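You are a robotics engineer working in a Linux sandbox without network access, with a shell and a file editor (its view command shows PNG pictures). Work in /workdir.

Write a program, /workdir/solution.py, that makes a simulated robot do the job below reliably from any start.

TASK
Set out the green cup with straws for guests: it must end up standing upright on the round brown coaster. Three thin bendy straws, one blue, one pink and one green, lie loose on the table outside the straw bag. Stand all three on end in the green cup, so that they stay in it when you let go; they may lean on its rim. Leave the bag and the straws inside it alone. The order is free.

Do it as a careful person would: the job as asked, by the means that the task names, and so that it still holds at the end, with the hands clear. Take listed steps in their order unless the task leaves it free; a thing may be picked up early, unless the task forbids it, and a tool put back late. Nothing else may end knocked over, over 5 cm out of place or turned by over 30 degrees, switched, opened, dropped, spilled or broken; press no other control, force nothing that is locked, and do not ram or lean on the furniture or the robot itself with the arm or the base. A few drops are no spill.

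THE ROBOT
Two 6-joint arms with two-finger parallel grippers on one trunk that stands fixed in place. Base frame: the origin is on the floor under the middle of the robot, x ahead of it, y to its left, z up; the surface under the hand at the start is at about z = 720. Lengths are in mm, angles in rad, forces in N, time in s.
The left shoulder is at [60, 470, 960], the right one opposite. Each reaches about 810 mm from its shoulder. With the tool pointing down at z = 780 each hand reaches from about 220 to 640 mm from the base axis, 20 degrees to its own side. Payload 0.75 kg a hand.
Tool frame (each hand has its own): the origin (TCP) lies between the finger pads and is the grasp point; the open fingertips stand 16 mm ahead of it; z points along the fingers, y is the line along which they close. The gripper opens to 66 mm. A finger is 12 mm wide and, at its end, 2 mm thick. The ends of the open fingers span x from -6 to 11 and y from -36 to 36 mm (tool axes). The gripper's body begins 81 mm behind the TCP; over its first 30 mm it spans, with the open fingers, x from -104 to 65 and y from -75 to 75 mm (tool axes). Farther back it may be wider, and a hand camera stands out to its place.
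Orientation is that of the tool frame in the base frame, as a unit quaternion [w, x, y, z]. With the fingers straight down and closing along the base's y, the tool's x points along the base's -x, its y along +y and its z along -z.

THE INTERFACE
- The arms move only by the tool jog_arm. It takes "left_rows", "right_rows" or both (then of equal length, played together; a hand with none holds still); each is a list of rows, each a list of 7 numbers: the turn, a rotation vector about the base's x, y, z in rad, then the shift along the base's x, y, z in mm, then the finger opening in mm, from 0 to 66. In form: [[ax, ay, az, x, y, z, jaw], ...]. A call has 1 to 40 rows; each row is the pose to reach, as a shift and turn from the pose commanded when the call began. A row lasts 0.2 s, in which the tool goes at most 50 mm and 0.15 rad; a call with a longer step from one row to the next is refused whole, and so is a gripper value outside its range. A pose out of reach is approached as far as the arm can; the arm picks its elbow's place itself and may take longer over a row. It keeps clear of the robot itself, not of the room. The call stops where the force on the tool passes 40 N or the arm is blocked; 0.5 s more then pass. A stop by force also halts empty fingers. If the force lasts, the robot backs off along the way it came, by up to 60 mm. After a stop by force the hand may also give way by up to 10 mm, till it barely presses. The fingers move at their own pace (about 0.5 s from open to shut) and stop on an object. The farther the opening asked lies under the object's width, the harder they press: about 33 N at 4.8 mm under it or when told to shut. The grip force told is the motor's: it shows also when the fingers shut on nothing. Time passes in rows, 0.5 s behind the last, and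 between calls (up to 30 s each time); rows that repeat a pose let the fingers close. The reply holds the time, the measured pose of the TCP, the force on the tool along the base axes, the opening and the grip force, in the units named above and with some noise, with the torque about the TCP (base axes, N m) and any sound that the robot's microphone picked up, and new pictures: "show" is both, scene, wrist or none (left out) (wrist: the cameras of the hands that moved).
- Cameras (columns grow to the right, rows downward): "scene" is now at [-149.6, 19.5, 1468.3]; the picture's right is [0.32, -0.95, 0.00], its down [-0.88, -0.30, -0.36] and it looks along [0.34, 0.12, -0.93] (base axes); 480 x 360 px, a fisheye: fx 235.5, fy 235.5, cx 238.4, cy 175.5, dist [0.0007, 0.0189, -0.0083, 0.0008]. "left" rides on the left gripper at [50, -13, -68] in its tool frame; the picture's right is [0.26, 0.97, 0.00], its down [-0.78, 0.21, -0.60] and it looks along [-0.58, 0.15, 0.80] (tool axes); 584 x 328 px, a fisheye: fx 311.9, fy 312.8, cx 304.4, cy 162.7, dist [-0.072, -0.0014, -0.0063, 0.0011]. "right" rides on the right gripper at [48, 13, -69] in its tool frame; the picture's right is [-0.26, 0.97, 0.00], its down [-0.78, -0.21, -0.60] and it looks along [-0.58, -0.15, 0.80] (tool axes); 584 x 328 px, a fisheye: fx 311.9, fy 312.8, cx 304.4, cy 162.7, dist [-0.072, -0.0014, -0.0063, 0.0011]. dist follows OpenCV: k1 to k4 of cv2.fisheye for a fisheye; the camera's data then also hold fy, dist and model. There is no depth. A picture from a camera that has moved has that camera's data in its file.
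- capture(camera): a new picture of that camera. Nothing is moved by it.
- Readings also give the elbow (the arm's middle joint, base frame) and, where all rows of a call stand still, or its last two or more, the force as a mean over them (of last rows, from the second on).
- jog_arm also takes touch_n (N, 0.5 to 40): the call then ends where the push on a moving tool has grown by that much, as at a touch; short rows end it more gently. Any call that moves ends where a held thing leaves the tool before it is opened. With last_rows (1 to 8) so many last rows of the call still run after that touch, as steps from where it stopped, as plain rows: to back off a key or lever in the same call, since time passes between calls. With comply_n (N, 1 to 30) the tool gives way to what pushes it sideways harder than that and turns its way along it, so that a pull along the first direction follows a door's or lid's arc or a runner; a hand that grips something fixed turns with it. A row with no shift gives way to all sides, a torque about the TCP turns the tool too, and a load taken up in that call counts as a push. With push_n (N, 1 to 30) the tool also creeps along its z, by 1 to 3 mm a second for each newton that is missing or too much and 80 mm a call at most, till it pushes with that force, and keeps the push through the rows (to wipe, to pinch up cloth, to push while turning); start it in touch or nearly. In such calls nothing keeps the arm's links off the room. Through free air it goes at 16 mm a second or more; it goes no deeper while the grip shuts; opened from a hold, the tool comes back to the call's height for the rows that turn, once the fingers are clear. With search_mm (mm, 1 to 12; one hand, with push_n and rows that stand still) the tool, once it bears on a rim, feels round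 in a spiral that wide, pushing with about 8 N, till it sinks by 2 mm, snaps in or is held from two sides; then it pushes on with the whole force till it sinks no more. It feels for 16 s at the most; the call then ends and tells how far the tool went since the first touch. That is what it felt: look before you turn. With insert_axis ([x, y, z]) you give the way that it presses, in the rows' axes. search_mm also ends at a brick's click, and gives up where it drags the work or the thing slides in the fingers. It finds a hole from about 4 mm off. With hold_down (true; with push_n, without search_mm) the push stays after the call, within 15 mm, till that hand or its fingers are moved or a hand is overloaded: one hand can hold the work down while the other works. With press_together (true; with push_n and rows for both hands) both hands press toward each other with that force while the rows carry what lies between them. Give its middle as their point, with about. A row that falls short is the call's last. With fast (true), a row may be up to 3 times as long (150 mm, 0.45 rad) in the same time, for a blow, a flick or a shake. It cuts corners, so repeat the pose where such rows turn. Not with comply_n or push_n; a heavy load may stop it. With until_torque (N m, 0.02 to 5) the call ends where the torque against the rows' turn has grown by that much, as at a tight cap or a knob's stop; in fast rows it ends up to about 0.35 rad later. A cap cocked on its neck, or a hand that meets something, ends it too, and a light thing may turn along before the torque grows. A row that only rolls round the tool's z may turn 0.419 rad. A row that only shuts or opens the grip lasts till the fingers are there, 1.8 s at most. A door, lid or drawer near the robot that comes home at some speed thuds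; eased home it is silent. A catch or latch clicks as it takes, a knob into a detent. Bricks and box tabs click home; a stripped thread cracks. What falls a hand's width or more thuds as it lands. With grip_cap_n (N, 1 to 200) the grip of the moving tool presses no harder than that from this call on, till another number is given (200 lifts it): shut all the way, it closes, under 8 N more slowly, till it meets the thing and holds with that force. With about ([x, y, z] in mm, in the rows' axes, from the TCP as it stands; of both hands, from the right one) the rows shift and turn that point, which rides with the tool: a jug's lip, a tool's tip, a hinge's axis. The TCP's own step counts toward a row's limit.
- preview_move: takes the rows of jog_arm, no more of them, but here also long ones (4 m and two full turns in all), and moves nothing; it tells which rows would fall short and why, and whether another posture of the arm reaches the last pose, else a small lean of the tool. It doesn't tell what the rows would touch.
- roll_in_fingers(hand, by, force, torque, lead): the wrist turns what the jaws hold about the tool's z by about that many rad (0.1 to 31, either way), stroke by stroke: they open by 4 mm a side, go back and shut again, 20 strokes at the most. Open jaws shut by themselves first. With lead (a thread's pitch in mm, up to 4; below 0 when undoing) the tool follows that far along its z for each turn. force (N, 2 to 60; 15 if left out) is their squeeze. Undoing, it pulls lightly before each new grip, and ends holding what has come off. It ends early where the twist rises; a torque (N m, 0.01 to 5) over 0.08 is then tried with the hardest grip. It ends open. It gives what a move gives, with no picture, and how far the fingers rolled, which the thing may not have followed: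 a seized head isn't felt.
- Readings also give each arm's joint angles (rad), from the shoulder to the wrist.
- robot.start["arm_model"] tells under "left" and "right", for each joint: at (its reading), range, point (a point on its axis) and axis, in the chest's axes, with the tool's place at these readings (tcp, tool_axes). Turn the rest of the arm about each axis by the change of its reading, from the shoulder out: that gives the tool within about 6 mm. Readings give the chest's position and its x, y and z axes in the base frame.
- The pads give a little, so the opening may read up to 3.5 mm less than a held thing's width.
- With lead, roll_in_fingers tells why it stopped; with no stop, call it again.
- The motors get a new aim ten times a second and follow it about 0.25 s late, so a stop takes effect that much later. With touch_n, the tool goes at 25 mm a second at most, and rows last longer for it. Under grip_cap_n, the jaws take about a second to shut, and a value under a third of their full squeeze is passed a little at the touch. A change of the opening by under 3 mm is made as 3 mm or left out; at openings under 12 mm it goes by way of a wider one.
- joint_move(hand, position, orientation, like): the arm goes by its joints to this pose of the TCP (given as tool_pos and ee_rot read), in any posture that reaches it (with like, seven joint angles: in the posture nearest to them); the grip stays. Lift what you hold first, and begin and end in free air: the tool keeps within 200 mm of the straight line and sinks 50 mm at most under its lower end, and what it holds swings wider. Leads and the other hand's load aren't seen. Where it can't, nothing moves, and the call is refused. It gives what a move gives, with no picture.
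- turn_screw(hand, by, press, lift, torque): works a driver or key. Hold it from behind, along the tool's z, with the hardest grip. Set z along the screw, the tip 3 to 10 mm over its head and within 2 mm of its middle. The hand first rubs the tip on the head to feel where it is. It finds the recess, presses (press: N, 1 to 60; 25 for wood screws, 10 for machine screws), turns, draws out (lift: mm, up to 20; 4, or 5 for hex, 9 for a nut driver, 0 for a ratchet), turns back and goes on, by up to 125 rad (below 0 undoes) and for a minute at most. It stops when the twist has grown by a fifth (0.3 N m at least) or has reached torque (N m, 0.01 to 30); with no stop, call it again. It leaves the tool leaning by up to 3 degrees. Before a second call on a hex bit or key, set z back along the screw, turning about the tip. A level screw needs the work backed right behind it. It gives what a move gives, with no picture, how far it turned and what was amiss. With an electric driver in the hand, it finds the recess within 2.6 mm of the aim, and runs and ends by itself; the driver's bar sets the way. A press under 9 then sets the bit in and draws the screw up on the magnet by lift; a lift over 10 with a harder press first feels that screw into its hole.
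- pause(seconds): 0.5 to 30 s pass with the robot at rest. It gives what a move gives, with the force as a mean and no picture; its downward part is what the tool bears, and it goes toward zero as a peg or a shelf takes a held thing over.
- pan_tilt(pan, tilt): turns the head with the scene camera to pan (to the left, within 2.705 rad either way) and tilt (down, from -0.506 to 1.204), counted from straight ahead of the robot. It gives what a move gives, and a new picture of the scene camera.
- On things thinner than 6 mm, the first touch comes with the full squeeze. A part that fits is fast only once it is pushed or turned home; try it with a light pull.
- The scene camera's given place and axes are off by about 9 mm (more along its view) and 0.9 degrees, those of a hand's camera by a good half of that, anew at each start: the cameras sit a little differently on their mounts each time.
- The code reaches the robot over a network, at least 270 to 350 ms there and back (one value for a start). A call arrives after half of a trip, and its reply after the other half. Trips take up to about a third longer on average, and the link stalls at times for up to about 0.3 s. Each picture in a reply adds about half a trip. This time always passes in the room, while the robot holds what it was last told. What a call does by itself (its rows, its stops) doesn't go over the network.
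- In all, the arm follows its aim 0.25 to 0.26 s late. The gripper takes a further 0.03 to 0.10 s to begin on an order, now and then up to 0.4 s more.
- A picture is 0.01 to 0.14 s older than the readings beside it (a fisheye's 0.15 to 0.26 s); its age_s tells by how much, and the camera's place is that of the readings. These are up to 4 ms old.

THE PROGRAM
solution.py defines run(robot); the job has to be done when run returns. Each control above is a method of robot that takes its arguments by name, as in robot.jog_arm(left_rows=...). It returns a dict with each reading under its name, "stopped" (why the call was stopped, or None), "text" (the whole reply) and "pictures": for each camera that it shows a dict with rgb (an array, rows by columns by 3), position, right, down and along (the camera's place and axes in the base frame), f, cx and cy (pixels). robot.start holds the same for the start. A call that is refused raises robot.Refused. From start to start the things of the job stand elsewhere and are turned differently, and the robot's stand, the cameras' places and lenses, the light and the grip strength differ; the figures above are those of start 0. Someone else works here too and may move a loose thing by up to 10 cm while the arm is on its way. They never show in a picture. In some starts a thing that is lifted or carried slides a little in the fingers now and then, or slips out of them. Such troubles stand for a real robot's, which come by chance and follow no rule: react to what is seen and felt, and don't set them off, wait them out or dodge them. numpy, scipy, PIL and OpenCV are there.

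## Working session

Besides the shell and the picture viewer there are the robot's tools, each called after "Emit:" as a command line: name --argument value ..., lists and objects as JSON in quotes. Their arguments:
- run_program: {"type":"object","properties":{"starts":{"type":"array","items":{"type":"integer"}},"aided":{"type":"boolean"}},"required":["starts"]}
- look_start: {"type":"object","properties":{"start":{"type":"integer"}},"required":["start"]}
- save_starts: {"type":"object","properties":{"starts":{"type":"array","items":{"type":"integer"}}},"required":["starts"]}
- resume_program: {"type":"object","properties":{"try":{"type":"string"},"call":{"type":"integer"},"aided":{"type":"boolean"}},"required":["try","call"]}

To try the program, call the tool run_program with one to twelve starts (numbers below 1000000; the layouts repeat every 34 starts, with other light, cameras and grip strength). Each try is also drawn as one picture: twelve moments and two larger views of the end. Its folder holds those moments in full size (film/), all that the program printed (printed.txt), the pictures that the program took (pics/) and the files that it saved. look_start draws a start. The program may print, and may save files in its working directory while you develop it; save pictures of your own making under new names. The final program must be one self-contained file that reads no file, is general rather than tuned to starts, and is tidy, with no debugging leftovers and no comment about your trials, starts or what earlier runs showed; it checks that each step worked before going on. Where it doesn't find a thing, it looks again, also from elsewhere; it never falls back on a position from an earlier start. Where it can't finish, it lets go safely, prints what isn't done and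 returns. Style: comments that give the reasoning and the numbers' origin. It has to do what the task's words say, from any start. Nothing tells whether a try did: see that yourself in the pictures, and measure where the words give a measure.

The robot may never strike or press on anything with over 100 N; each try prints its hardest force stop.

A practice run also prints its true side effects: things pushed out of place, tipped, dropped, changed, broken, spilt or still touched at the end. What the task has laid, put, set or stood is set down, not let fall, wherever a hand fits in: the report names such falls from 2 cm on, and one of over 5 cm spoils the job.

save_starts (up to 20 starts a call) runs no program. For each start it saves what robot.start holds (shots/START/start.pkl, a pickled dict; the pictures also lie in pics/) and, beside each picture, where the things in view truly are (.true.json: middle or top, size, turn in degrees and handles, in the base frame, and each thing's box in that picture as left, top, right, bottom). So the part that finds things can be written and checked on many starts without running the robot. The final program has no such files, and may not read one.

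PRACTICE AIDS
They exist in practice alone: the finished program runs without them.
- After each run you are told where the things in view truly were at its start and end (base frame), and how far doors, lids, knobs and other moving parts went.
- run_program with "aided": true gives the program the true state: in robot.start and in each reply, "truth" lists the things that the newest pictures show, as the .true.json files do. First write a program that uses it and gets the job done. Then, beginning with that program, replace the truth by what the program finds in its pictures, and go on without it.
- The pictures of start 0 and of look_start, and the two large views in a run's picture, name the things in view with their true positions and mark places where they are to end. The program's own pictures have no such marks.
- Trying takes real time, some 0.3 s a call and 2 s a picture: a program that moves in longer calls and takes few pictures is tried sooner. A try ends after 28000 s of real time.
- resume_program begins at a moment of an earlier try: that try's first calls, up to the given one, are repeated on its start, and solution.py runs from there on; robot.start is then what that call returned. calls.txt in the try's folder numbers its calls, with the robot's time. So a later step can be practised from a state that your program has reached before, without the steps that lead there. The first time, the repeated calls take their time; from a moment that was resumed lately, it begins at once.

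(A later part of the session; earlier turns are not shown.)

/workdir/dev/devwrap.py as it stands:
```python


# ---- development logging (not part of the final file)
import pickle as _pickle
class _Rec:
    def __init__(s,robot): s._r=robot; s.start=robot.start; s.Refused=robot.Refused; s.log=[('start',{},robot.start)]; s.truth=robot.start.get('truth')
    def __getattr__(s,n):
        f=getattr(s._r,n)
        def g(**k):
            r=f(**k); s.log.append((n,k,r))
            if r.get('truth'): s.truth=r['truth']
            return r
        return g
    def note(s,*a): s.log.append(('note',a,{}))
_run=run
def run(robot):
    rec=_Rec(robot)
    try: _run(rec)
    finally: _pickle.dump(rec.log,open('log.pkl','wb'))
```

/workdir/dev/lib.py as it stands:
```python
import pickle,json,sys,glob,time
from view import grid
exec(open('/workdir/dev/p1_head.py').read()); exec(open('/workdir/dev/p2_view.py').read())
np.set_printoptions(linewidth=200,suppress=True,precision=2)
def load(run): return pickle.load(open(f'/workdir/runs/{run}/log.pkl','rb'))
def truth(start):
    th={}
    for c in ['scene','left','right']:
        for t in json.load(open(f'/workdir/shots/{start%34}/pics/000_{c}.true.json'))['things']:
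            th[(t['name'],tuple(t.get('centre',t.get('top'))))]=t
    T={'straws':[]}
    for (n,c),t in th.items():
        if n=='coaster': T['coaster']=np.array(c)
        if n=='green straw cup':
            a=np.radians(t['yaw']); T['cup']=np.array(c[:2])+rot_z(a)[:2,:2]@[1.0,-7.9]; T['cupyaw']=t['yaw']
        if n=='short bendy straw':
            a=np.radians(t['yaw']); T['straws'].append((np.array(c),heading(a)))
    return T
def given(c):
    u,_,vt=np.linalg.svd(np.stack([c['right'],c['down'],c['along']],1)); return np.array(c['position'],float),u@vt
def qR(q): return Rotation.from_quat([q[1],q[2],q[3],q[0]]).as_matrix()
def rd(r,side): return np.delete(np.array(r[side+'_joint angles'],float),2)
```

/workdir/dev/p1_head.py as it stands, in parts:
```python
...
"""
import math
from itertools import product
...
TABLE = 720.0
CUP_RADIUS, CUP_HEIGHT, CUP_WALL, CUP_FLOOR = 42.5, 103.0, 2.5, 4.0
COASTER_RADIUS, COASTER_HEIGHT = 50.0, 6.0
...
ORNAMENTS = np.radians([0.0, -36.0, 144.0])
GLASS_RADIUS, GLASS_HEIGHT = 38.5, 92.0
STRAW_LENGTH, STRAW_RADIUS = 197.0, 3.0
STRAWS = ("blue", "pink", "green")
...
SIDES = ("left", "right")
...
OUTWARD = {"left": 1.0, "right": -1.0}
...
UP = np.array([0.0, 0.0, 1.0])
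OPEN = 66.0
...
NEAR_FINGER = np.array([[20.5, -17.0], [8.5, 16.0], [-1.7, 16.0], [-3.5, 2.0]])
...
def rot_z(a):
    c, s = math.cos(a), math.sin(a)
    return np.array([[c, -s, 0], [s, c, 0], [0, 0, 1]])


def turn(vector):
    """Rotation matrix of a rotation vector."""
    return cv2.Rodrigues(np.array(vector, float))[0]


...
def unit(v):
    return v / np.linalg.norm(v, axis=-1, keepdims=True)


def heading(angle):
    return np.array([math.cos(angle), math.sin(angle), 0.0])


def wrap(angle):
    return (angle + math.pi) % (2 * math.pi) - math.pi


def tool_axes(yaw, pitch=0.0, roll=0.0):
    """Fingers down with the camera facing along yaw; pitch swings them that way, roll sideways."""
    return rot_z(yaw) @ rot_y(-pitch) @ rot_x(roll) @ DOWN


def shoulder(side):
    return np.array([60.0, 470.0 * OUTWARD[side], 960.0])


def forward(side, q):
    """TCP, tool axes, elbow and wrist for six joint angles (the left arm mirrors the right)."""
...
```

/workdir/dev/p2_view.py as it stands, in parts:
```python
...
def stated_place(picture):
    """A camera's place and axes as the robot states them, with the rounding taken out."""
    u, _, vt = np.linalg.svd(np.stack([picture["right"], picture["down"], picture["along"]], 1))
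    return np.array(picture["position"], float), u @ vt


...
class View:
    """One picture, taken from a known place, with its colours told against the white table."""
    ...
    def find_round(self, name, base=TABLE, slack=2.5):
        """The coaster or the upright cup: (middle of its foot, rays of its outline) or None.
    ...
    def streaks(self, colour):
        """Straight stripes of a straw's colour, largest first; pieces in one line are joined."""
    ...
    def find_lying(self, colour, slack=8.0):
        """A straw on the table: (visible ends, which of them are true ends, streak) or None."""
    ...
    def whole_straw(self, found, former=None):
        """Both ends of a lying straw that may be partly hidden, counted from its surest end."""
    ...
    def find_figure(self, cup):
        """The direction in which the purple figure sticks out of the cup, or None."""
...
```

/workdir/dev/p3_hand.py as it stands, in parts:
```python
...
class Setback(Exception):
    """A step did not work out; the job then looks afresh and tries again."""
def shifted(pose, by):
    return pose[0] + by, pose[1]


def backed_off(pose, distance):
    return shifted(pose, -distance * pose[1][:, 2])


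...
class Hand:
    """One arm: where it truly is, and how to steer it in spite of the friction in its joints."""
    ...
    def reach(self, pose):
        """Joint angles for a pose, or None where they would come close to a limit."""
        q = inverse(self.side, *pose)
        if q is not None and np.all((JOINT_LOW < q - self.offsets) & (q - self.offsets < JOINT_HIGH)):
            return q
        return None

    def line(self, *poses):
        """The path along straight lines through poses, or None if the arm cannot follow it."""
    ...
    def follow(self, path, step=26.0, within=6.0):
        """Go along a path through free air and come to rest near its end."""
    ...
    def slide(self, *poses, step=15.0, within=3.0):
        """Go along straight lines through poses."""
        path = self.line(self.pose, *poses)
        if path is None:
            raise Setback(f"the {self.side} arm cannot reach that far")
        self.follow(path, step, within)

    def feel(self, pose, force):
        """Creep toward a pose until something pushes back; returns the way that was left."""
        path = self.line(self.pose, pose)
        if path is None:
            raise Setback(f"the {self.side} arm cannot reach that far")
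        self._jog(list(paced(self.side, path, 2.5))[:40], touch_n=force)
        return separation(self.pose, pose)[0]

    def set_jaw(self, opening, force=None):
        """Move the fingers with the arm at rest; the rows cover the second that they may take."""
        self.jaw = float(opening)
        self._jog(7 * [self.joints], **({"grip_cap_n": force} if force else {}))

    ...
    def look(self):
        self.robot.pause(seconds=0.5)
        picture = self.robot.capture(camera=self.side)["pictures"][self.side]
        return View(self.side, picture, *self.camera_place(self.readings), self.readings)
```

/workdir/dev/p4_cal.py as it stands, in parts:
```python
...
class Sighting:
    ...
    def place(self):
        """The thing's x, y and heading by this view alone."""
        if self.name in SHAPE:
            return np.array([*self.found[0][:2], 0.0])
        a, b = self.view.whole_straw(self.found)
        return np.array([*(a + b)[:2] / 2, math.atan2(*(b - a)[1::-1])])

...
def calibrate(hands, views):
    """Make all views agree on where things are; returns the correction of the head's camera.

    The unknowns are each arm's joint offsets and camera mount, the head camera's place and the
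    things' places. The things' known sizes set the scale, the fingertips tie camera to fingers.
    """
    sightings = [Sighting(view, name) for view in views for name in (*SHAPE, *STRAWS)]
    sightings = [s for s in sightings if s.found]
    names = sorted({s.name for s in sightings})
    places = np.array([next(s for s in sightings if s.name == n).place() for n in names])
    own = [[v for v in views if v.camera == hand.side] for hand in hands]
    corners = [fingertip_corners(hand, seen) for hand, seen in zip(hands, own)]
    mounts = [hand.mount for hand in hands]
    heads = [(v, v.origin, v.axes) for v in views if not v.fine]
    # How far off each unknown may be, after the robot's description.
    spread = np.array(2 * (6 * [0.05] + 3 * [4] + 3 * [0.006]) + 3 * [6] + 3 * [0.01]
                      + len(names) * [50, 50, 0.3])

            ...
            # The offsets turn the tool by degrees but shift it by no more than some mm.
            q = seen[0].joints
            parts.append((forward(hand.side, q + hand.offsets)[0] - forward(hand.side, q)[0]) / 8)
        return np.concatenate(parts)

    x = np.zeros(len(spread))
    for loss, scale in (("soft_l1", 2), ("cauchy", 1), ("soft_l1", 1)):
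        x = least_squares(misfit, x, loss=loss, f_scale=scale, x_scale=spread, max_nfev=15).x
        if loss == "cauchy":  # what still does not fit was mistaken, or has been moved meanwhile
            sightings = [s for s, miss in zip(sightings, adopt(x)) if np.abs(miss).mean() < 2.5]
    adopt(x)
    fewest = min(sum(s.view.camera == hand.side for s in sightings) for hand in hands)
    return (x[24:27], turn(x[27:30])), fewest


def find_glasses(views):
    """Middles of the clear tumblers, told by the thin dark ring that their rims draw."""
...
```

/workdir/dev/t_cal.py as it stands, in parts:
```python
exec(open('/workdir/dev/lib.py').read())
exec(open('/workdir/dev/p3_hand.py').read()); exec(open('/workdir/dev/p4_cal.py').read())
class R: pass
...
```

```bash
cd /workdir/dev && cat > p5_plan.py <<'EOF'

# ---------------------------------------------------------------------------------------------
# Keeping clear, and choosing how to grip. Obstacles are balls: rows of x, y, z and a radius.

def balls(points, radius):
    return np.c_[np.reshape(points, (-1, 3)), np.full(np.size(points) // 3, radius)]


def vessel(foot, radius, height):
    """Balls for a cup or glass: small ones round the rim, a large one for body and ornaments."""
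    rim = [foot + radius * heading(a) + (height - 5) * UP for a in np.arange(18) * math.pi / 9]
    return np.vstack([balls(rim, 6), balls(foot + 0.44 * height * UP, 0.56 * height)])


# The robot's own deck overhangs the table: its edge is at x = 170, from z = 800 to 833.
DECK = np.vstack([balls(list(product([165], range(-610, 611, 15), [805, 828])), 5),
                  balls(list(product([40, 110], range(-600, 601, 50), [793])), 40)])
# Boxes (low and high corner) round the half of a hand that lies toward the tool's +y. The first
# three are the finger and move with it; then the rail, the two cameras and the wrist.
HAND_BOXES = np.array([[[-3, 0, 4], [10, 4, 16]], [[-8, 0, -20], [18, 12, 4]],
                       [[-22, 0, -81], [28, 27, -20]], [[-25, 0, -115], [25, 75, -81]],
                       [[25, 0, -98], [70, 32, -60]], [[-104, 0, -160], [-25, 28, -100]],
                       [[-35, 0, -230], [35, 35, -115]]], float)


def hand_boxes(jaw):
    boxes = HAND_BOXES.copy()
    boxes[:3, :, 1] += jaw / 2
    return boxes[:, 0], boxes[:, 1]


def clearance(pose, jaw, obstacles, straw=None):
    """Least distance from a hand and the straw it holds to the obstacles, and of its body to the
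    table, which only the fingers are meant to come near."""
    (tcp, axes), (low, high) = pose, hand_boxes(jaw)
    local = (obstacles[:, :3] - tcp) @ axes
    mirrored = np.c_[local[:, 0], np.abs(local[:, 1]), local[:, 2]][:, None]
    outside = np.maximum(np.maximum(low - mirrored, mirrored - high), 0)
    gaps = np.sqrt((outside**2).sum(2).min(1))
    up = axes[2] * (1, -np.sign(axes[2, 1]), 1)
    height = tcp[2] + np.minimum(low[3:] * up, high[3:] * up).sum(1).min()
    if straw is not None:
        gaps = np.minimum(gaps, np.linalg.norm(local[:, None] - straw, axis=2).min(1) - STRAW_RADIUS)
        height = min(height, tcp[2] + (straw @ axes[2]).min())
    return min((gaps - obstacles[:, 3]).min(), height - TABLE)


def arm_balls(hand):
    """An arm as an obstacle for the other one."""
    tcp, axes, elbow, wrist = forward(hand.side, hand.joints)
    parts = np.array([[0, 25, 0], [0, -25, 0], [0, 50, -90], [0, -50, -90], [45, 0, -80],
                      [-70, 0, -130], [0, 0, -150]])
    return balls([*(tcp + parts @ axes.T), *np.linspace(wrist, elbow, 6)], 50)


def route(hand, goal, obstacles):
    """A path to the joint angles goal that keeps clear, if need be by way of higher places."""
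    def room(q):
        tcp, axes = forward(hand.side, q)[:2]
        return min(clearance((tcp, axes), hand.jaw, obstacles, hand.straw), tcp[2] - TABLE - 16)

    def detours(q):
        """The pose itself, then ever higher: straight up, or swung up about the shoulder."""
        above = [hand.reach(shifted(forward(hand.side, q), h * UP)) for h in (70, 150, 240)]
        swung = [q - (0, a, 0, 0, 0, 0) for a in (0.25, 0.5, 0.8)]
        return [q] + [p for pair in zip(above, swung) for p in pair if p is not None]

    start = hand.joints
    at_start, at_goal = room(start), room(goal)

    def clear(a, b):
        # 35 mm cover the arm's cutting corners; close to its ends a path may be as tight as they.
        for q in np.linspace(a, b, 3 + int(np.abs(b - a).max() / 0.04)):
            if room(q) < min(35, at_start - 3 + 30 * np.abs(q - start).max(),
                             at_goal - 3 + 30 * np.abs(q - goal).max()):
                return False
        return True

    outs = [q for q in detours(start) if clear(start, q)]
    ins = [q for q in detours(goal) if clear(q, goal)]
    for i, k in sorted(product(range(len(outs)), range(len(ins))), key=sum):
        if clear(outs[i], ins[k]):
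            return [outs[i], ins[k], goal]
    return None


def cost(hand, poses, jaw, obstacles):
    """How awkward it is to take these poses: infinite if one is out of reach or collides."""
    path = [hand.reach(pose) for pose in poses]
    if any(q is None for q in path):
        return math.inf
    room = min(clearance(pose, jaw, obstacles) for pose in poses)
    if room < 3:
        return math.inf
    # A nearly straight elbow or wrist follows less exactly; a wrist near its stop cannot correct.
    strain = max(5 * max(0, 1 - q[2]) + 4 * max(0, 0.6 - q[4]) + 2 * max(0, abs(q[5]) - 2.5)
                 + 2 * max(0, abs(q[3]) - 2) + 4 * max(0, q[1] - 0.95) for q in path)
    return strain + 3 * max(0, 1 - room / 30) ** 2


def bearing(hand, point):
    """The direction from a hand's shoulder to a point."""
    return math.atan2(*(point - shoulder(hand.side))[1::-1])


def rim_pinch(cup, azimuth, flip, pitch):
    """The pose that pinches the cup's wall: the cup is wider than the gripper opens."""
    axes, tangent = tool_axes(azimuth + flip * math.pi / 2, pitch), heading(azimuth + math.pi / 2)
    corners = np.insert(np.vstack([NEAR_FINGER[:3], [-9.0, -17.0]]), 1, 0, axis=1)
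    edge = np.linspace(corners[:-1], corners[1:], 20).reshape(-1, 3) @ axes.T
    # A slanting finger lies across the round wall: it goes in less deep, and what goes in is
    # centred on the wall, so that the flat pads hold the cup at three places.
    rim = edge[:, 2].min() + 24 - 11 * abs(pitch)
    across = edge[edge[:, 2] < rim] @ tangent
    inner = math.sqrt((CUP_RADIUS - CUP_WALL) ** 2 - min(np.ptp(across) / 2, 25) ** 2)
    return (cup + (CUP_RADIUS + inner) / 2 * heading(azimuth) + (CUP_HEIGHT - rim) * UP
            - (across.min() + across.max()) / 2 * tangent), axes


def carried(pose, cup, goal, swing):
    """The pose of the hand that holds the cup, once the cup is at goal and turned by swing."""
    return goal + rot_z(swing) @ (pose[0] - cup), rot_z(swing) @ pose[1]


def straw_pinch(ends, inset, flip, pitch, roll):
    """The pose that pinches a lying straw inset mm from its first end, the fingertips on the table.

    The fingers slant toward the long part by pitch, which spares the wrist that much of the
    quarter turn that stands the straw up. Roll leans the hand sideways, away from an obstacle.
    """
    along = unit(ends[1] - ends[0])
    yaw = math.atan2(flip * along[1], flip * along[0])
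    axes = turn(roll * along) @ tool_axes(yaw, flip * pitch)
    corners = np.insert(NEAR_FINGER[1:3], 1, 0, axis=1) @ axes.T
    tip = corners[0] + (0.5 - 0.6 * flip * pitch) * (corners[0] - corners[1]) * -1
    tcp = ends[0] + inset * along - tip
    tcp[2] = TABLE - corners[:, 2].min()
    return tcp, axes


def straw_upright(straw, tip, direction, lean):
    """The pose that puts the held straw's tip there, its top leaning away in that direction."""
    along = unit(straw[-1] - straw[0])
    ahead = unit(UP - along[2] * along)  # the tool's z, made square to the straw
    down = -math.cos(lean) * UP - math.sin(lean) * heading(direction)
    away = math.cos(lean) * heading(direction) - math.sin(lean) * UP
    axes = np.c_[down, away, np.cross(down, away)] @ np.array([along, ahead, np.cross(along, ahead)])
    return tip - axes @ straw[-1], axes


def in_tool(pose, ends):
    """Points along a straw in the frame of the hand that holds it; the last is the tip."""
    return (np.linspace(*ends, 12) - pose[0]) @ pose[1]


def insertion(straw, cup, direction):
    """Poses with the tip over the cup, at its rim, and just over its floor.

    Leaning by 24 degrees with the tip 20 mm to the near side, the straw passes the rim 24 mm to
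    the far side: clear of both walls, and with little left to sink until it rests on the rim.
    """
    tips = ((0, CUP_HEIGHT + 40), (0, CUP_HEIGHT), (-20, CUP_FLOOR + 4))
    return [straw_upright(straw, cup + way * heading(direction) + height * UP, direction,
                          math.radians(24)) for way, height in tips]

EOF
python - <<'EOF'
s=open('/workdir/dev/p5_plan.py').read()
s=s.replace("    tip = corners[0] + (0.5 - 0.6 * flip * pitch) * (corners[0] - corners[1]) * -1\n    tcp = ends[0] + inset * along - tip\n","    tcp = ends[0] + inset * along - corners.mean(0)\n")
open('/workdir/dev/p5_plan.py','w').write(s)
s=open('/workdir/dev/p4_cal.py').read()
s=s.replace('''    sightings = [s for s in sightings if s.found]
    names = sorted({s.name for s in sightings})
''','''    # A thing that the head's first and last view show at different places has been moved.
    names = []
    for name in {s.name: None for s in sightings if s.found}:
        by_head = [s.place()[:2] for s in sightings if s.name == name and s.found and not s.view.fine]
        if not by_head or (len(by_head) > 1 and math.dist(by_head[0], by_head[-1]) < 10):
            names.append(name)
    sightings = [s for s in sightings if s.found and s.name in names]
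''').replace("# what still does not fit was mistaken, or has been moved meanwhile","# what still does not fit was taken for something that it is not")
open('/workdir/dev/p4_cal.py','w').write(s)
EOF
cat > p6_job.py <<'EOF'

# ---------------------------------------------------------------------------------------------
# The job

# Poses of the left hand (the right one's are mirrored): x, y, z, then yaw, pitch and roll in
# degrees. The survey turns every joint well both ways, with the fingers far above the cup.
PARK = (300, 430, 1030, 0, 0, 0)
SURVEY = ((330, 200, 1000, -35, 0, 0), (300, 200, 960, -85, -15, 0), (430, 130, 950, -150, -5, 0),
          (520, 280, 960, -115, 10, 20), (360, 100, 920, -110, -20, 20), (420, 120, 960, 160, -60, 0))
CUP_JAW, STRAW_JAW = 30.0, 20.0      # openings that leave a finger 7 mm or more of room
CUP_GRIP, STRAW_GRIP = 20.0, 10.0    # N: far more than the weights need, yet gentle on plastic
CARRY = 24.0                         # the cup passes over straws and coaster, and cannot fall far
OFF_CENTRE = COASTER_RADIUS - CUP_RADIUS + 2  # beyond this the cup's foot overhangs the coaster


class Job:
    def __init__(self, robot):
        self.robot = robot
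        self.hands = [Hand(robot, side) for side in SIDES]
        self.head_error = np.zeros(3), np.eye(3)
        # Where things were last seen; self.seen names those seen since the last inspection began.
        self.cup = self.coaster = self.figure = None
        self.lying, self.standing, self.glasses, self.seen = {}, {}, [], set()
        self.tried = Counter()  # ways of gripping already used, so that a retry takes another

    # -- Moving and looking

    def other(self, hand):
        return self.hands[1 - self.hands.index(hand)]

    def obstacles(self, but=None):
        """All that stands or lies about, but for the thing that is to be gripped."""
        parts = [DECK] + [vessel(g * (1, 1, 0) + TABLE * UP, GLASS_RADIUS, GLASS_HEIGHT)
                          for g in self.glasses]
        if self.cup is not None and but != "cup":
            parts.append(vessel(self.cup, CUP_RADIUS, CUP_HEIGHT))
        for colour, ends in {**self.lying, **self.standing}.items():
            if colour != but:
                parts.append(balls(np.linspace(*ends, 20), STRAW_RADIUS + 1))
        return np.vstack(parts)

    def travel(self, hand, pose):
        """Bring a hand to a pose through free air; tells whether there was a way."""
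        obstacles = np.vstack([self.obstacles(), arm_balls(self.other(hand))])
        goal = hand.reach(pose)
        if goal is None or clearance(pose, hand.jaw, obstacles, hand.straw) < 3:
            return False
        if np.abs(goal - hand.joints).max() > 0.04:
            path = route(hand, goal, obstacles)
            if path is None:
                return False
            hand.follow(path)
        return True

    def visit(self, hand, entry):
        """Travel to PARK or to a pose of the SURVEY."""
        x, y, z, yaw, pitch, roll = entry
        s = OUTWARD[hand.side]
        axes = tool_axes(*np.radians([s * yaw, pitch, s * roll]))
        return self.travel(hand, (np.array([x, s * y, z], float), axes))

    def park(self, *hands):
        for hand in hands:
            if not self.visit(hand, PARK):
                raise Setback(f"the {hand.side} hand finds no way back")

    def head_view(self):
        picture = self.robot.capture(camera="scene")["pictures"]["scene"]
        (origin, axes), (shift, twist) = stated_place(picture), self.head_error
        return View("scene", picture, origin + shift, twist @ axes)

    def watch(self, hand, point, slopes=(35, 50), swings=(0, 20, -20, 40, -40), avoid=None):
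        """A view of a point between the open fingers, from the side of the hand's shoulder.

        With avoid, the view is at least 40 degrees off that direction. None if there is no way.
        """
        obstacles = np.vstack([self.obstacles(), arm_balls(self.other(hand))])
        camera_tilt = math.acos(hand.mount[1][2, 2])
        for swing, slope, distance in product(swings, slopes, (370, 430, 310, 500)):
            yaw, slope = bearing(hand, point) + math.radians(swing) * OUTWARD[hand.side], math.radians(slope)
            if avoid is not None and abs(math.sin(yaw - avoid)) < 0.64:
                continue
            axes = tool_axes(yaw, math.pi / 2 - slope - camera_tilt)
            sight = math.cos(slope) * heading(yaw) - math.sin(slope) * UP
            pose = point - distance * sight - axes @ (hand.mount[0] * (1, 0, 1)), axes
            if clearance(pose, OPEN, obstacles) > 40 and self.travel(hand, pose):
                return hand.look()
        return None

    def note(self, view):
        """Take over whatever a view shows; returns the names of those things."""
        names = set()
        found = view.find_round("coaster")
        if found:
            self.coaster = found[0]
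            names.add("coaster")
        found = view.find_round("cup")
        if found and self.coaster is not None and math.dist(found[0], self.coaster) < COASTER_RADIUS:
            found = view.find_round("cup", TABLE + COASTER_HEIGHT)
        if found:
            if self.cup is not None and math.dist(found[0], self.cup) > 20:
                self.figure = None
            self.cup = found[0]
            names.add("cup")
            figure = view.find_figure(self.cup) if view.fine else None
            self.figure = self.figure if figure is None else figure
        for colour in STRAWS:
            found = view.find_lying(colour, 12) if colour not in self.standing else None
            if found:
                self.lying[colour] = view.whole_straw(found, self.lying.get(colour))
                names.add(colour)
        self.seen |= names
        return names

    def survey(self):
        """Views of the whole table: from the head, from each hand in turn, from the head again."""
        self.park(*self.hands)
        views = [self.head_view()]
        for hand in self.hands:
            views += [hand.look() for entry in SURVEY if self.visit(hand, entry)]
            self.park(hand)
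        return views + [self.head_view()]

    def prepare(self):
        self.robot.pan_tilt(pan=0.0, tilt=0.9)  # the middle of the picture on the middle of the table
        views = self.survey()
        self.head_error, fewest = calibrate(self.hands, views)
        if fewest < 8:
            raise Setback("too little was seen to calibrate the arms")
        self.glasses = find_glasses(views)
        for view in views:
            self.note(view)
        self.glasses = [g for g in self.glasses
                        if self.cup is None or math.dist(g[:2], self.cup[:2]) > 2 * GLASS_RADIUS]

    # -- The cup

    def cup_plan(self, hand, cup, goal, obstacles):
        """The best way for a hand to take the cup to goal: (cost, key, grip, swing)."""
        # Unseen, the figure is on the side that faces away from the robot.
        figure = math.atan2(cup[1], cup[0]) if self.figure is None else self.figure
        grips = []
        for degrees, flip, pitch in product(range(0, 360, 15), (1, -1), range(-50, 51, 10)):
            azimuth, key = math.radians(degrees), ("cup", hand.side, degrees // 45)
            grip = rim_pinch(cup, azimuth, flip, math.radians(pitch))
            price = cost(hand, [grip, shifted(grip, 45 * UP)], CUP_JAW, obstacles)
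            crowded = max(0, 0.85 - np.abs(wrap(azimuth - figure - ORNAMENTS)).min())
            grips.append((price + 7 * crowded + (pitch / 35) ** 2 + self.tried[key], key, grip))
        best = (math.inf, None, None, None)
        for price, key, grip in sorted(grips, key=lambda g: g[0]):
            if price >= best[0]:
                break
            extra, swing = self.cup_swing(hand, grip, cup, goal, obstacles)
            if price + extra < best[0]:
                best = (price + extra, key, grip, swing)
        return best

    @staticmethod
    def cup_swing(hand, grip, cup, goal, obstacles):
        """By how much the held cup is best turned on its way to goal: (cost, swing)."""
        options = []
        for swing in np.radians(range(-120, 121, 15)):
            end = carried(grip, cup, goal, swing)
            price = cost(hand, [end, shifted(end, 45 * UP)], CUP_JAW, obstacles)
            options.append((price + 0.3 * abs(swing), swing, end))
        for price, swing, end in sorted(options, key=lambda o: o[0]):
            if price < math.inf and hand.line(shifted(grip, CARRY * UP), shifted(end, CARRY * UP)):
                return price, swing
        return math.inf, None

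    def choose_for_cup(self):
        """(hand, key, grip, swing, goal): to the coaster, or else to where the other hand takes over."""
        obstacles, top = self.obstacles("cup"), self.coaster + COASTER_HEIGHT * UP
        plans = [(*self.cup_plan(hand, self.cup, top, obstacles), hand) for hand in self.hands]
        price, key, grip, swing, hand = min(plans, key=lambda p: p[0])
        if price < 6:
            return hand, key, grip, swing, top
        giver = min(self.hands, key=lambda h: math.dist(shoulder(h.side), self.cup))
        things = np.vstack([obstacles, balls(self.coaster, COASTER_RADIUS)])
        # Both arms reach best near the middle line, about 430 mm ahead.
        spots = [np.array([x, y, TABLE]) for x, y in product(range(300, 601, 20), range(-120, 121, 20))]
        for spot in sorted(spots, key=lambda s: math.hypot(s[0] - 430, 2 * s[1])):
            room = (np.linalg.norm(things[:, :2] - spot[:2], axis=1) - things[:, 3]).min()
            if room > CUP_RADIUS + 20 and math.dist(spot, self.cup) > 50:
                relay = self.cup_plan(giver, self.cup, spot, obstacles)
                if relay[0] < price - 1:
                    return (giver, *relay[1:], spot)
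                break
        if price == math.inf:
            raise Setback("no hand can take the cup to the coaster")
        return hand, key, grip, swing, top

    def grip_cup(self):
        """Pinch the cup's wall after a close look; returns (hand, swing, goal)."""
        for _ in range(4):
            hand, key, grip, swing, goal = self.choose_for_cup()
            self.park(self.other(hand))
            if not any(self.travel(hand, shifted(backed_off(grip, back), 40 * UP)) for back in (70, 35, 0)):
                self.tried[key] += 3
                continue
            cup, figure = self.cup, self.figure
            if "cup" not in self.note(hand.look()):
                self.tried[key] += 1
                raise Setback("the cup is not seen under the hand")
            same_figure = self.figure is None or (figure is not None and abs(wrap(self.figure - figure)) < 0.3)
            if math.dist(cup, self.cup) < 20 and same_figure:
                break
        else:
            raise Setback("the hand did not get above the cup")
        self.tried[key] += 0.5
        grip = shifted(grip, self.cup - cup)
        hand.set_jaw(CUP_JAW)
        hand.slide(shifted(grip, 45 * UP), shifted(grip, 34 * UP))
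        if hand.feel(grip, 7) > 9:
            raise Setback("a finger met the cup's rim")
        hand.set_jaw(0, CUP_GRIP)
        return hand, swing, goal

    def move_cup(self):
        hand, swing, goal = self.grip_cup()
        helper, grip, cup = self.other(hand), hand.pose, self.cup
        end = carried(grip, cup, goal, swing)
        hand.slide(shifted(grip, CARRY * UP), step=6)
        self.cup, self.figure = goal + CARRY * UP, None if self.figure is None else self.figure + swing
        hand.slide(shifted(end, CARRY * UP), step=10)
        view = self.watch(helper, goal + 40 * UP)
        held = view.find_round("cup", goal[2] + CARRY)
        coaster = view.find_round("coaster")
        self.robot.note("held", held and held[0], coaster and coaster[0], goal, hand.pose[0] - end[0])
        if held and coaster and goal[2] > TABLE:
            end = shifted(hand.pose, (coaster[0] - held[0]) * (1, 1, 0) + (end[0] - hand.pose[0]) * UP)
        hand.slide(shifted(end, CARRY * UP), shifted(end, 12 * UP), step=4, within=2)
        left = hand.feel(shifted(end, -7 * UP), 4)
        self.robot.note("set down", left, hand.pose[0] - end[0])
        hand.set_jaw(CUP_JAW)
        self.cup = goal
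        hand.slide(shifted(hand.pose, 50 * UP), step=8, within=8)
        hand.set_jaw(OPEN)

    # -- The straws

    def insertion_plans(self, hand, straw, obstacles):
        """Directions in which the straw may be made to lean, with their costs, best first."""
        plans = []
        for swing in np.radians(range(-75, 76, 15)):
            direction = bearing(hand, self.cup) + swing
            over, _, down = insertion(straw, self.cup, direction)
            price = cost(hand, [over, down, backed_off(down, 50)], STRAW_JAW, obstacles)
            # Toward the middle, the hand would stand in the way of the one that watches.
            plans.append((price + 0.3 * abs(swing) + 1.5 * max(0, swing * OUTWARD[hand.side]), direction))
        return sorted(p for p in plans if p[0] < math.inf)

    def choose_for_straw(self, colour):
        """(hand, key, which end, way of pinching): the easiest pinch that also stands the straw up."""
        obstacles, options = self.obstacles(colour), []
        for hand, order, flip, pitch, inset in product(self.hands, (1, -1), (1, -1), (0, 15, 30), (25, 50)):
            ends, key, pinches = self.lying[colour][::order], (colour, hand.side, order, flip), []
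            for roll in (0, 7, -7, 14, -14, 21, -21):
                way = (inset, flip, math.radians(pitch), math.radians(roll))
                grip = straw_pinch(ends, *way)
                price = cost(hand, [grip, backed_off(grip, 60)], STRAW_JAW, obstacles)
                pinches.append((price + abs(roll) / 6 + (pitch / 35) ** 2 + inset / 40, way))
            price, way = min(pinches)
            if price < math.inf:
                plans = self.insertion_plans(hand, in_tool(straw_pinch(ends, *way), ends), obstacles)
                if plans:
                    options.append((price + plans[0][0] + self.tried[key], hand, key, order, way))
        if not options:
            raise Setback(f"no hand can take the {colour} straw")
        return min(options, key=lambda o: o[0])[1:]

    def grip_straw(self, colour):
        """Pinch a lying straw after a close look; returns the hand that holds it."""
        for _ in range(4):
            hand, key, order, way = self.choose_for_straw(colour)
            ends = self.lying[colour][::order]
            self.park(self.other(hand))
            if not any(self.travel(hand, backed_off(straw_pinch(ends, *way), back)) for back in (90, 120, 60)):
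                self.tried[key] += 3
                continue
            if colour not in self.note(hand.look()):
                del self.lying[colour]
                self.tried[key] += 1
                raise Setback(f"the {colour} straw is not seen under the hand")
            former, ends = ends, min(self.lying[colour], self.lying[colour][::-1], key=lambda e: math.dist(e[0], ends[0]))
            if np.abs(ends - former).max() < 20:
                break
        else:
            raise Setback(f"the hand did not get above the {colour} straw")
        self.tried[key] += 1
        grip = straw_pinch(ends, *way)
        self.robot.note("pinch", colour, hand.side, np.round(way, 2), ends - former)
        hand.set_jaw(STRAW_JAW)
        hand.slide(backed_off(grip, 35), backed_off(grip, 14), step=8, within=1.5)
        left = hand.feel(backed_off(grip, -9), 4)
        self.robot.note("touch", left, (hand.pose[0] - grip[0]) @ grip[1])
        hand.set_jaw(0, STRAW_GRIP)
        self.robot.note("width", hand.width)
        hand.straw = in_tool(grip, ends)
        del self.lying[colour]
        hand.slide(backed_off(grip, 40), step=6, within=6)
        self.robot.note("width lifted", hand.width)
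        if hand.width < 1.5:
            raise Setback(f"the fingers missed the {colour} straw")
        return hand

    def stand_straw(self, colour):
        hand = self.grip_straw(colour)
        for _, direction in self.insertion_plans(hand, hand.straw, self.obstacles()):
            if self.travel(hand, insertion(hand.straw, self.cup, direction)[0]):
                break
        else:
            raise Setback("no way leads over the cup")
        view = self.watch(self.other(hand), self.cup + CUP_HEIGHT * UP, avoid=direction)
        self.note(view)
        self.lying.pop(colour, None)
        tcp, axes = hand.pose
        for streak in view.streaks(colour):
            rays, eye = streak.ends @ view.axes.T @ axes, (view.origin - tcp) @ axes
            ends = eye - rays * (eye[1] / rays[:, 1:2])
            self.robot.note("held straw", ends, hand.straw[[0, -1]], streak.beyond)
        _, rim, down = insertion(hand.straw, self.cup, direction)
        hand.slide(insertion(hand.straw, self.cup, direction)[0], rim, down, step=8)
        self.other(hand).look()
        hand.set_jaw(STRAW_JAW + 6)
        self.standing[colour] = hand.straw[[-1, 0]] @ down[1].T + down[0]
        hand.straw = None
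        hand.slide(backed_off(down, 50), step=8, within=8)
        hand.set_jaw(OPEN)
        self.other(hand).look()


def run(robot):
    job = Job(robot)
    job.prepare()
    for step in [job.move_cup] + [lambda c=c: job.stand_straw(c) for c in STRAWS]:
        try:
            step()
        except Setback as setback:
            print(setback)
            for hand in job.hands:
                hand.straw = None
                hand.set_jaw(OPEN)
    for hand in job.hands:
        job.note(job.watch(hand, job.cup + CUP_HEIGHT * UP))
        robot.note("end", job.cup, job.coaster)
    job.park(*job.hands)
EOF
sed -i 's/^import math$/import math\nfrom collections import Counter/' p1_head.py
cat > mk.sh <<'EOF'
#!/bin/sh
cd /workdir/dev && cat p1_head.py p2_view.py p3_hand.py p4_cal.py p5_plan.py p6_job.py > core.py && cat core.py devwrap.py > ../solution.py
EOF
chmod +x mk.sh; ./mk.sh
cat > t_plan.py <<'EOF'
exec(open('/workdir/dev/lib.py').read()); exec(open('/workdir/dev/core.py').read())
class R:
    def note(s,*a): pass
def mkjob(s):
    r=R(); r.start=pickle.load(open(f'/workdir/shots/{s}/start.pkl','rb')); j=Job(r); T=truth(s)
    j.cup=np.r_[T['cup'],720.]; j.coaster=np.r_[T['coaster'][:2],720.]; j.figure=math.radians(T['cupyaw']+82)
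    j.lying={c:np.array([m-98.5*u,m+98.5*u]) for c,(m,u) in zip(STRAWS,T['straws'])}
    for c in ['scene','left','right']:
        for t in json.load(open(f'/workdir/shots/{s}/pics/000_{c}.true.json'))['things']:
            if t['name']=='tumbler': j.glasses.append(np.array(t['centre'],float))
    return j
if __name__=='__main__':
  for s in map(int,sys.argv[1:]):
    j=mkjob(s); t=time.time()
    hand,key,grip,swing,goal=j.choose_for_cup()
    o=f"{s} {key[1]} az{key[2]} tilt {math.degrees(math.acos(-grip[1][2,2])):.0f} sw {math.degrees(swing):.0f} {'RELAY'+str(goal) if goal[2]==720 else ''} {time.time()-t:.1f}s |"
    j.cup=j.coaster+6*UP
    for c in STRAWS:
        try:
            hand,key,order,way=j.choose_for_straw(c); ends=j.lying.pop(c)[::order]; st=in_tool(straw_pinch(ends,*way),ends)
            p,d=j.insertion_plans(hand,st,j.obstacles())[0]
            o+=f" {hand.side[0]} in{way[0]} f{way[1]} p{math.degrees(way[2]):.0f} r{math.degrees(way[3]):.0f} c{p:.1f} sw{math.degrees(d-bearing(hand,j.cup)):.0f} |"
            f=j.cup+4*UP-36*heading(d); j.standing[c]=np.array([f,f+197*(.8*UP+.6*heading(d))])
        except Setback as e: o+=f' {e} |'
    print(o,f'{time.time()-t:.1f}s',flush=True)
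EOF
python t_plan.py $(seq 0 16) > o1.txt & python t_plan.py $(seq 17 33) > o2.txt; wait; cat o1.txt o2.txt
```

```text
0 left az2 tilt 20 sw 0  0.6s | l in25 f1 p0 r0 c0.2 sw-30 | r in25 f1 p0 r0 c1.9 sw-15 | r in25 f1 p0 r-7 c2.0 sw-15 | 1.3s
1 left az2 tilt 30 sw -15  0.3s | l in50 f1 p0 r0 c0.4 sw-30 | l in25 f1 p0 r0 c1.3 sw-30 | r in25 f1 p0 r0 c1.8 sw-15 | 1.0s
2 left az2 tilt 40 sw 0  0.2s | l in25 f1 p0 r0 c0.2 sw-30 | l in50 f1 p0 r0 c0.7 sw-30 | r in25 f-1 p0 r0 c0.9 sw-30 | 1.3s
3 left az4 tilt 30 sw 0  0.3s | l in50 f1 p0 r0 c0.4 sw-30 | l in25 f-1 p0 r-7 c1.5 sw-30 | no hand can take the green straw | 0.9s
4 left az5 tilt 40 sw -45  0.1s | l in25 f1 p0 r0 c0.2 sw-30 | l in25 f-1 p15 r-7 c0.4 sw-60 | l in25 f-1 p30 r21 c0.3 sw-30 | 1.2s
5 left az2 tilt 40 sw -15  0.7s | l in25 f-1 p0 r0 c1.7 sw-15 | no hand can take the pink straw | no hand can take the green straw | 1.4s
6 left az4 tilt 30 sw 0  0.3s | l in50 f1 p0 r0 c0.3 sw-30 | l in50 f1 p0 r0 c0.8 sw-30 | r in25 f-1 p0 r0 c0.9 sw-30 | 1.3s
7 left az4 tilt 10 sw 0  0.3s | l in25 f1 p0 r0 c0.2 sw-30 | l in25 f-1 p15 r0 c0.4 sw-30 | l in25 f-1 p15 r-7 c0.4 sw-30 | 1.3s
8 right az6 tilt 30 sw -15  0.3s | r in25 f1 p0 r-7 c0.2 sw30 | r in25 f1 p15 r0 c0.4 sw30 | r in25 f1 p0 r0 c0.4 sw30 | 1.4s
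9 left az4 tilt 50 sw 0  0.2s | no hand can take the blue straw | r in25 f1 p0 r0 c0.2 sw30 | r in25 f1 p0 r0 c0.4 sw30 | 1.2s
10 left az2 tilt 30 sw -45  0.3s | l in50 f1 p0 r0 c0.4 sw-30 | l in50 f1 p0 r7 c0.9 sw-30 | l in25 f1 p0 r0 c1.2 sw-30 | 1.3s
11 left az2 tilt 50 sw -30  0.4s | l in50 f1 p0 r0 c2.2 sw-15 | l in50 f1 p0 r0 c2.7 sw-15 | r in25 f1 p0 r0 c0.9 sw30 | 1.5s
12 left az1 tilt 10 sw 0 RELAY[420.   0. 720.] 0.7s | r in25 f1 p15 r0 c0.7 sw30 | r in25 f1 p0 r0 c0.4 sw30 | r in25 f1 p0 r0 c0.4 sw30 | 1.9s
13 left az2 tilt 40 sw 0  0.2s | l in25 f1 p0 r0 c0.5 sw-30 | r in25 f1 p0 r0 c1.7 sw-15 | r in25 f-1 p0 r0 c1.9 sw-15 | 1.3s
14 right az6 tilt 40 sw -30  0.5s | r in25 f1 p0 r0 c0.2 sw30 | r in25 f1 p0 r0 c0.4 sw30 | r in25 f1 p0 r0 c0.4 sw30 | 1.6s
15 left az2 tilt 40 sw -45  0.3s | l in25 f1 p0 r0 c2.0 sw-15 | r in25 f-1 p0 r0 c1.0 sw-30 | r in25 f1 p0 r0 c0.9 sw30 | 1.2s
16 left az2 tilt 10 sw 0 RELAY[420.   0. 720.] 0.5s | no hand can take the blue straw | r in25 f-1 p0 r-14 c0.2 sw30 | r in25 f1 p0 r0 c0.4 sw30 | 1.3s
17 left az4 tilt 40 sw 0  0.6s | l in25 f1 p0 r0 c1.9 sw-15 | r in25 f1 p0 r0 c0.7 sw30 | r in25 f1 p0 r14 c0.6 sw30 | 1.9s
18 left az4 tilt 40 sw -30  0.2s | l in25 f-1 p0 r0 c0.2 sw-30 | l in25 f1 p15 r-7 c0.4 sw-30 | l in25 f1 p0 r0 c0.4 sw-30 | 1.1s
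19 left az0 tilt 40 sw 60  0.7s | r in25 f-1 p30 r-14 c0.2 sw15 | r in25 f-1 p15 r0 c0.3 sw60 | r in25 f-1 p0 r0 c0.5 sw60 | 2.0s
20 left az4 tilt 40 sw 15  0.4s | r in25 f1 p0 r0 c0.2 sw30 | r in25 f-1 p0 r0 c0.4 sw30 | r in25 f-1 p0 r0 c0.4 sw30 | 1.7s
21 right az3 tilt 40 sw 0  0.3s | r in25 f1 p0 r0 c0.2 sw30 | r in25 f-1 p0 r0 c0.4 sw30 | r in25 f1 p0 r0 c0.4 sw30 | 1.4s
22 left az4 tilt 40 sw 0  0.2s | l in25 f1 p0 r0 c2.1 sw-15 | r in25 f1 p0 r0 c0.8 sw30 | r in25 f1 p15 r0 c0.4 sw30 | 1.3s
23 left az2 tilt 30 sw -15  0.3s | l in25 f-1 p0 r0 c1.5 sw-15 | l in25 f1 p0 r0 c1.6 sw-15 | r in25 f1 p0 r0 c1.8 sw-15 | 1.1s
24 left az2 tilt 40 sw -15  0.2s | l in25 f1 p0 r0 c2.1 sw-15 | l in25 f1 p0 r0 c2.4 sw-15 | no hand can take the green straw | 0.9s
25 left az4 tilt 40 sw 15  0.5s | l in25 f1 p0 r0 c2.0 sw-15 | r in25 f1 p0 r0 c1.4 sw-30 | r in25 f1 p0 r0 c1.4 sw30 | 1.7s
26 left az2 tilt 30 sw 0  0.2s | l in25 f1 p0 r0 c0.3 sw-30 | r in25 f1 p0 r0 c0.9 sw-30 | r in25 f1 p0 r0 c1.2 sw-30 | 1.5s
27 left az4 tilt 40 sw -30  0.2s | l in25 f1 p0 r0 c0.3 sw-30 | r in25 f-1 p0 r0 c1.8 sw-15 | r in25 f1 p0 r0 c1.9 sw-15 | 1.1s
28 left az4 tilt 20 sw -30 RELAY[380.   0. 720.] 0.5s | r in25 f1 p0 r-21 c0.3 sw30 | r in25 f1 p0 r0 c0.5 sw30 | r in25 f1 p0 r0 c0.5 sw30 | 1.4s
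29 right az6 tilt 50 sw -30  0.3s | r in25 f-1 p0 r-7 c1.3 sw15 | r in25 f-1 p0 r0 c1.5 sw15 | r in25 f1 p0 r0 c1.5 sw15 | 1.2s
30 left az2 tilt 30 sw -15  0.4s | l in50 f1 p0 r0 c0.3 sw-30 | r in25 f-1 p0 r7 c0.9 sw-30 | r in25 f-1 p0 r0 c1.2 sw-30 | 1.5s
31 left az4 tilt 20 sw 0  0.4s | l in25 f1 p0 r0 c0.2 sw-30 | r in25 f1 p0 r0 c1.6 sw-30 | r in25 f1 p0 r0 c1.9 sw15 | 1.0s
32 left az4 tilt 40 sw 0  0.4s | l in50 f1 p0 r0 c1.7 sw-15 | r in25 f-1 p0 r0 c1.0 sw-30 | r in25 f1 p0 r0 c0.9 sw30 | 1.4s
33 left az2 tilt 40 sw -45  0.3s | l in50 f-1 p0 r0 c3.1 sw-15 | r in25 f-1 p0 r0 c1.0 sw-30 | r in25 f1 p0 r0 c0.9 sw30 | 1.4s
```

```bash
cd /workdir/dev && python - <<'EOF'
s=open('devwrap.py').read()
s=s.replace("def note(s,*a): s.log.append(('note',a,{}))","def note(s,*a):\n        s.log.append(('note',a,{}))\n        with np.printoptions(precision=1,suppress=True,linewidth=250): print(len(s.log),*[round(x,1) if isinstance(x,float) else str(x).replace(chr(10),'') for x in a])")
open('devwrap.py','w').write(s)
EOF
./mk.sh
```

```text
(no output)
```

Emit:
run_program --starts '[6]'

```text
start 6: the program ran to its end; ended at 322 s after 139 calls; force stops 0; side effects: spare straw broken; picture: runs/005_start6/film.png
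truly, at the start (base frame, mm): green straw cup middle [609.0, 166.0, 772.0], turned -102.0 degrees; coaster middle [492.0, -28.0, 723.0], turned -47.0 degrees; short bendy straw middle [365.0, 156.0, 723.0], turned -72.0 degrees; short bendy straw middle [321.0, -25.0, 723.0], turned -4.0 degrees; short bendy straw middle [294.0, -190.0, 723.0], turned -90.0 degrees; near loop of the green cup middle [574.0, 206.0, 793.0], turned to 0.0 degrees (shut 0.0, open 160.0); tumbler middle [544.0, -300.0, 766.0], turned -90.0 degrees; tumbler middle [654.0, -290.0, 766.0], turned -90.0 degrees; straw bag middle [704.0, 332.0, 731.0]
truly, at the end (base frame, mm): green straw cup middle [494.0, -33.0, 778.0], turned -98.0 degrees; coaster middle [492.0, -28.0, 723.0], turned -47.0 degrees; short bendy straw middle [365.0, 156.0, 723.0], turned -72.0 degrees; green cup top [487.0, -33.0, 730.0], turned -98.0 degrees; short bendy straw middle [496.0, -12.0, 808.0], turned -104.0 degrees; short bendy straw middle [294.0, -190.0, 723.0], turned -90.0 degrees; teaspoon middle [524.0, -420.0, 727.0], turned -10.0 degrees; tumbler middle [544.0, -300.0, 766.0], turned -90.0 degrees; water jug middle [644.0, -550.0, 825.0], turned -110.0 degrees; sponge middle [514.0, -670.0, 736.0]
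truly, parts that move: near loop of the green cup turns from 0 (shut) to 160 (open) degrees: 0 at the start, 0 to 0.2 on the way, 0 at the end; far loop of the green cup turns from 0 (shut) to 160 (open) degrees: 0 at the start, 0 to 0.3 on the way, 0.3 at the end
65 held None [488.5 -28.5 720. ] [488.8 -27.9 726. ] [-1.  -1.4 24.8]
68 set down 9.3 [-0.7 -0.2  2.3]
79 pinch blue left [50.  1.  0.  0.] [[-1.1 -5.   0. ] [-1.3 -5.1  0. ]]
86 touch 24.0 [ -3.9   2.1 -14.6]
88 width 0.0
90 width lifted 0.0
the fingers missed the blue straw
98 pinch pink right [50.  1.  0.  0.] [[4.7 3.3 0. ] [4.8 3.9 0. ]]
103 touch 10.9 [ 0.3  0.  -1.9]
105 width 2.0
108 width lifted 2.0
116 held straw [[  17.7    0.    13.7] [-136.     0.    11.1]] [[  53.4    0.    13. ] [-143.6    0.    13. ]] ['hidden', 'table']
132 pinch green right [25. -1.  0.  0.] [[-0.3  4.6  0. ] [-0.6  4.6  0. ]]
139 touch 18.5 [-1.8 -1.3 -9.4]
141 width 0.0
143 width lifted 0.0
the fingers missed the green straw
149 end [486.9 -34.  726. ] [490.7 -30.  720. ]
154 end [482.7 -32.4 726. ] [490.7 -30.  720. ]
```

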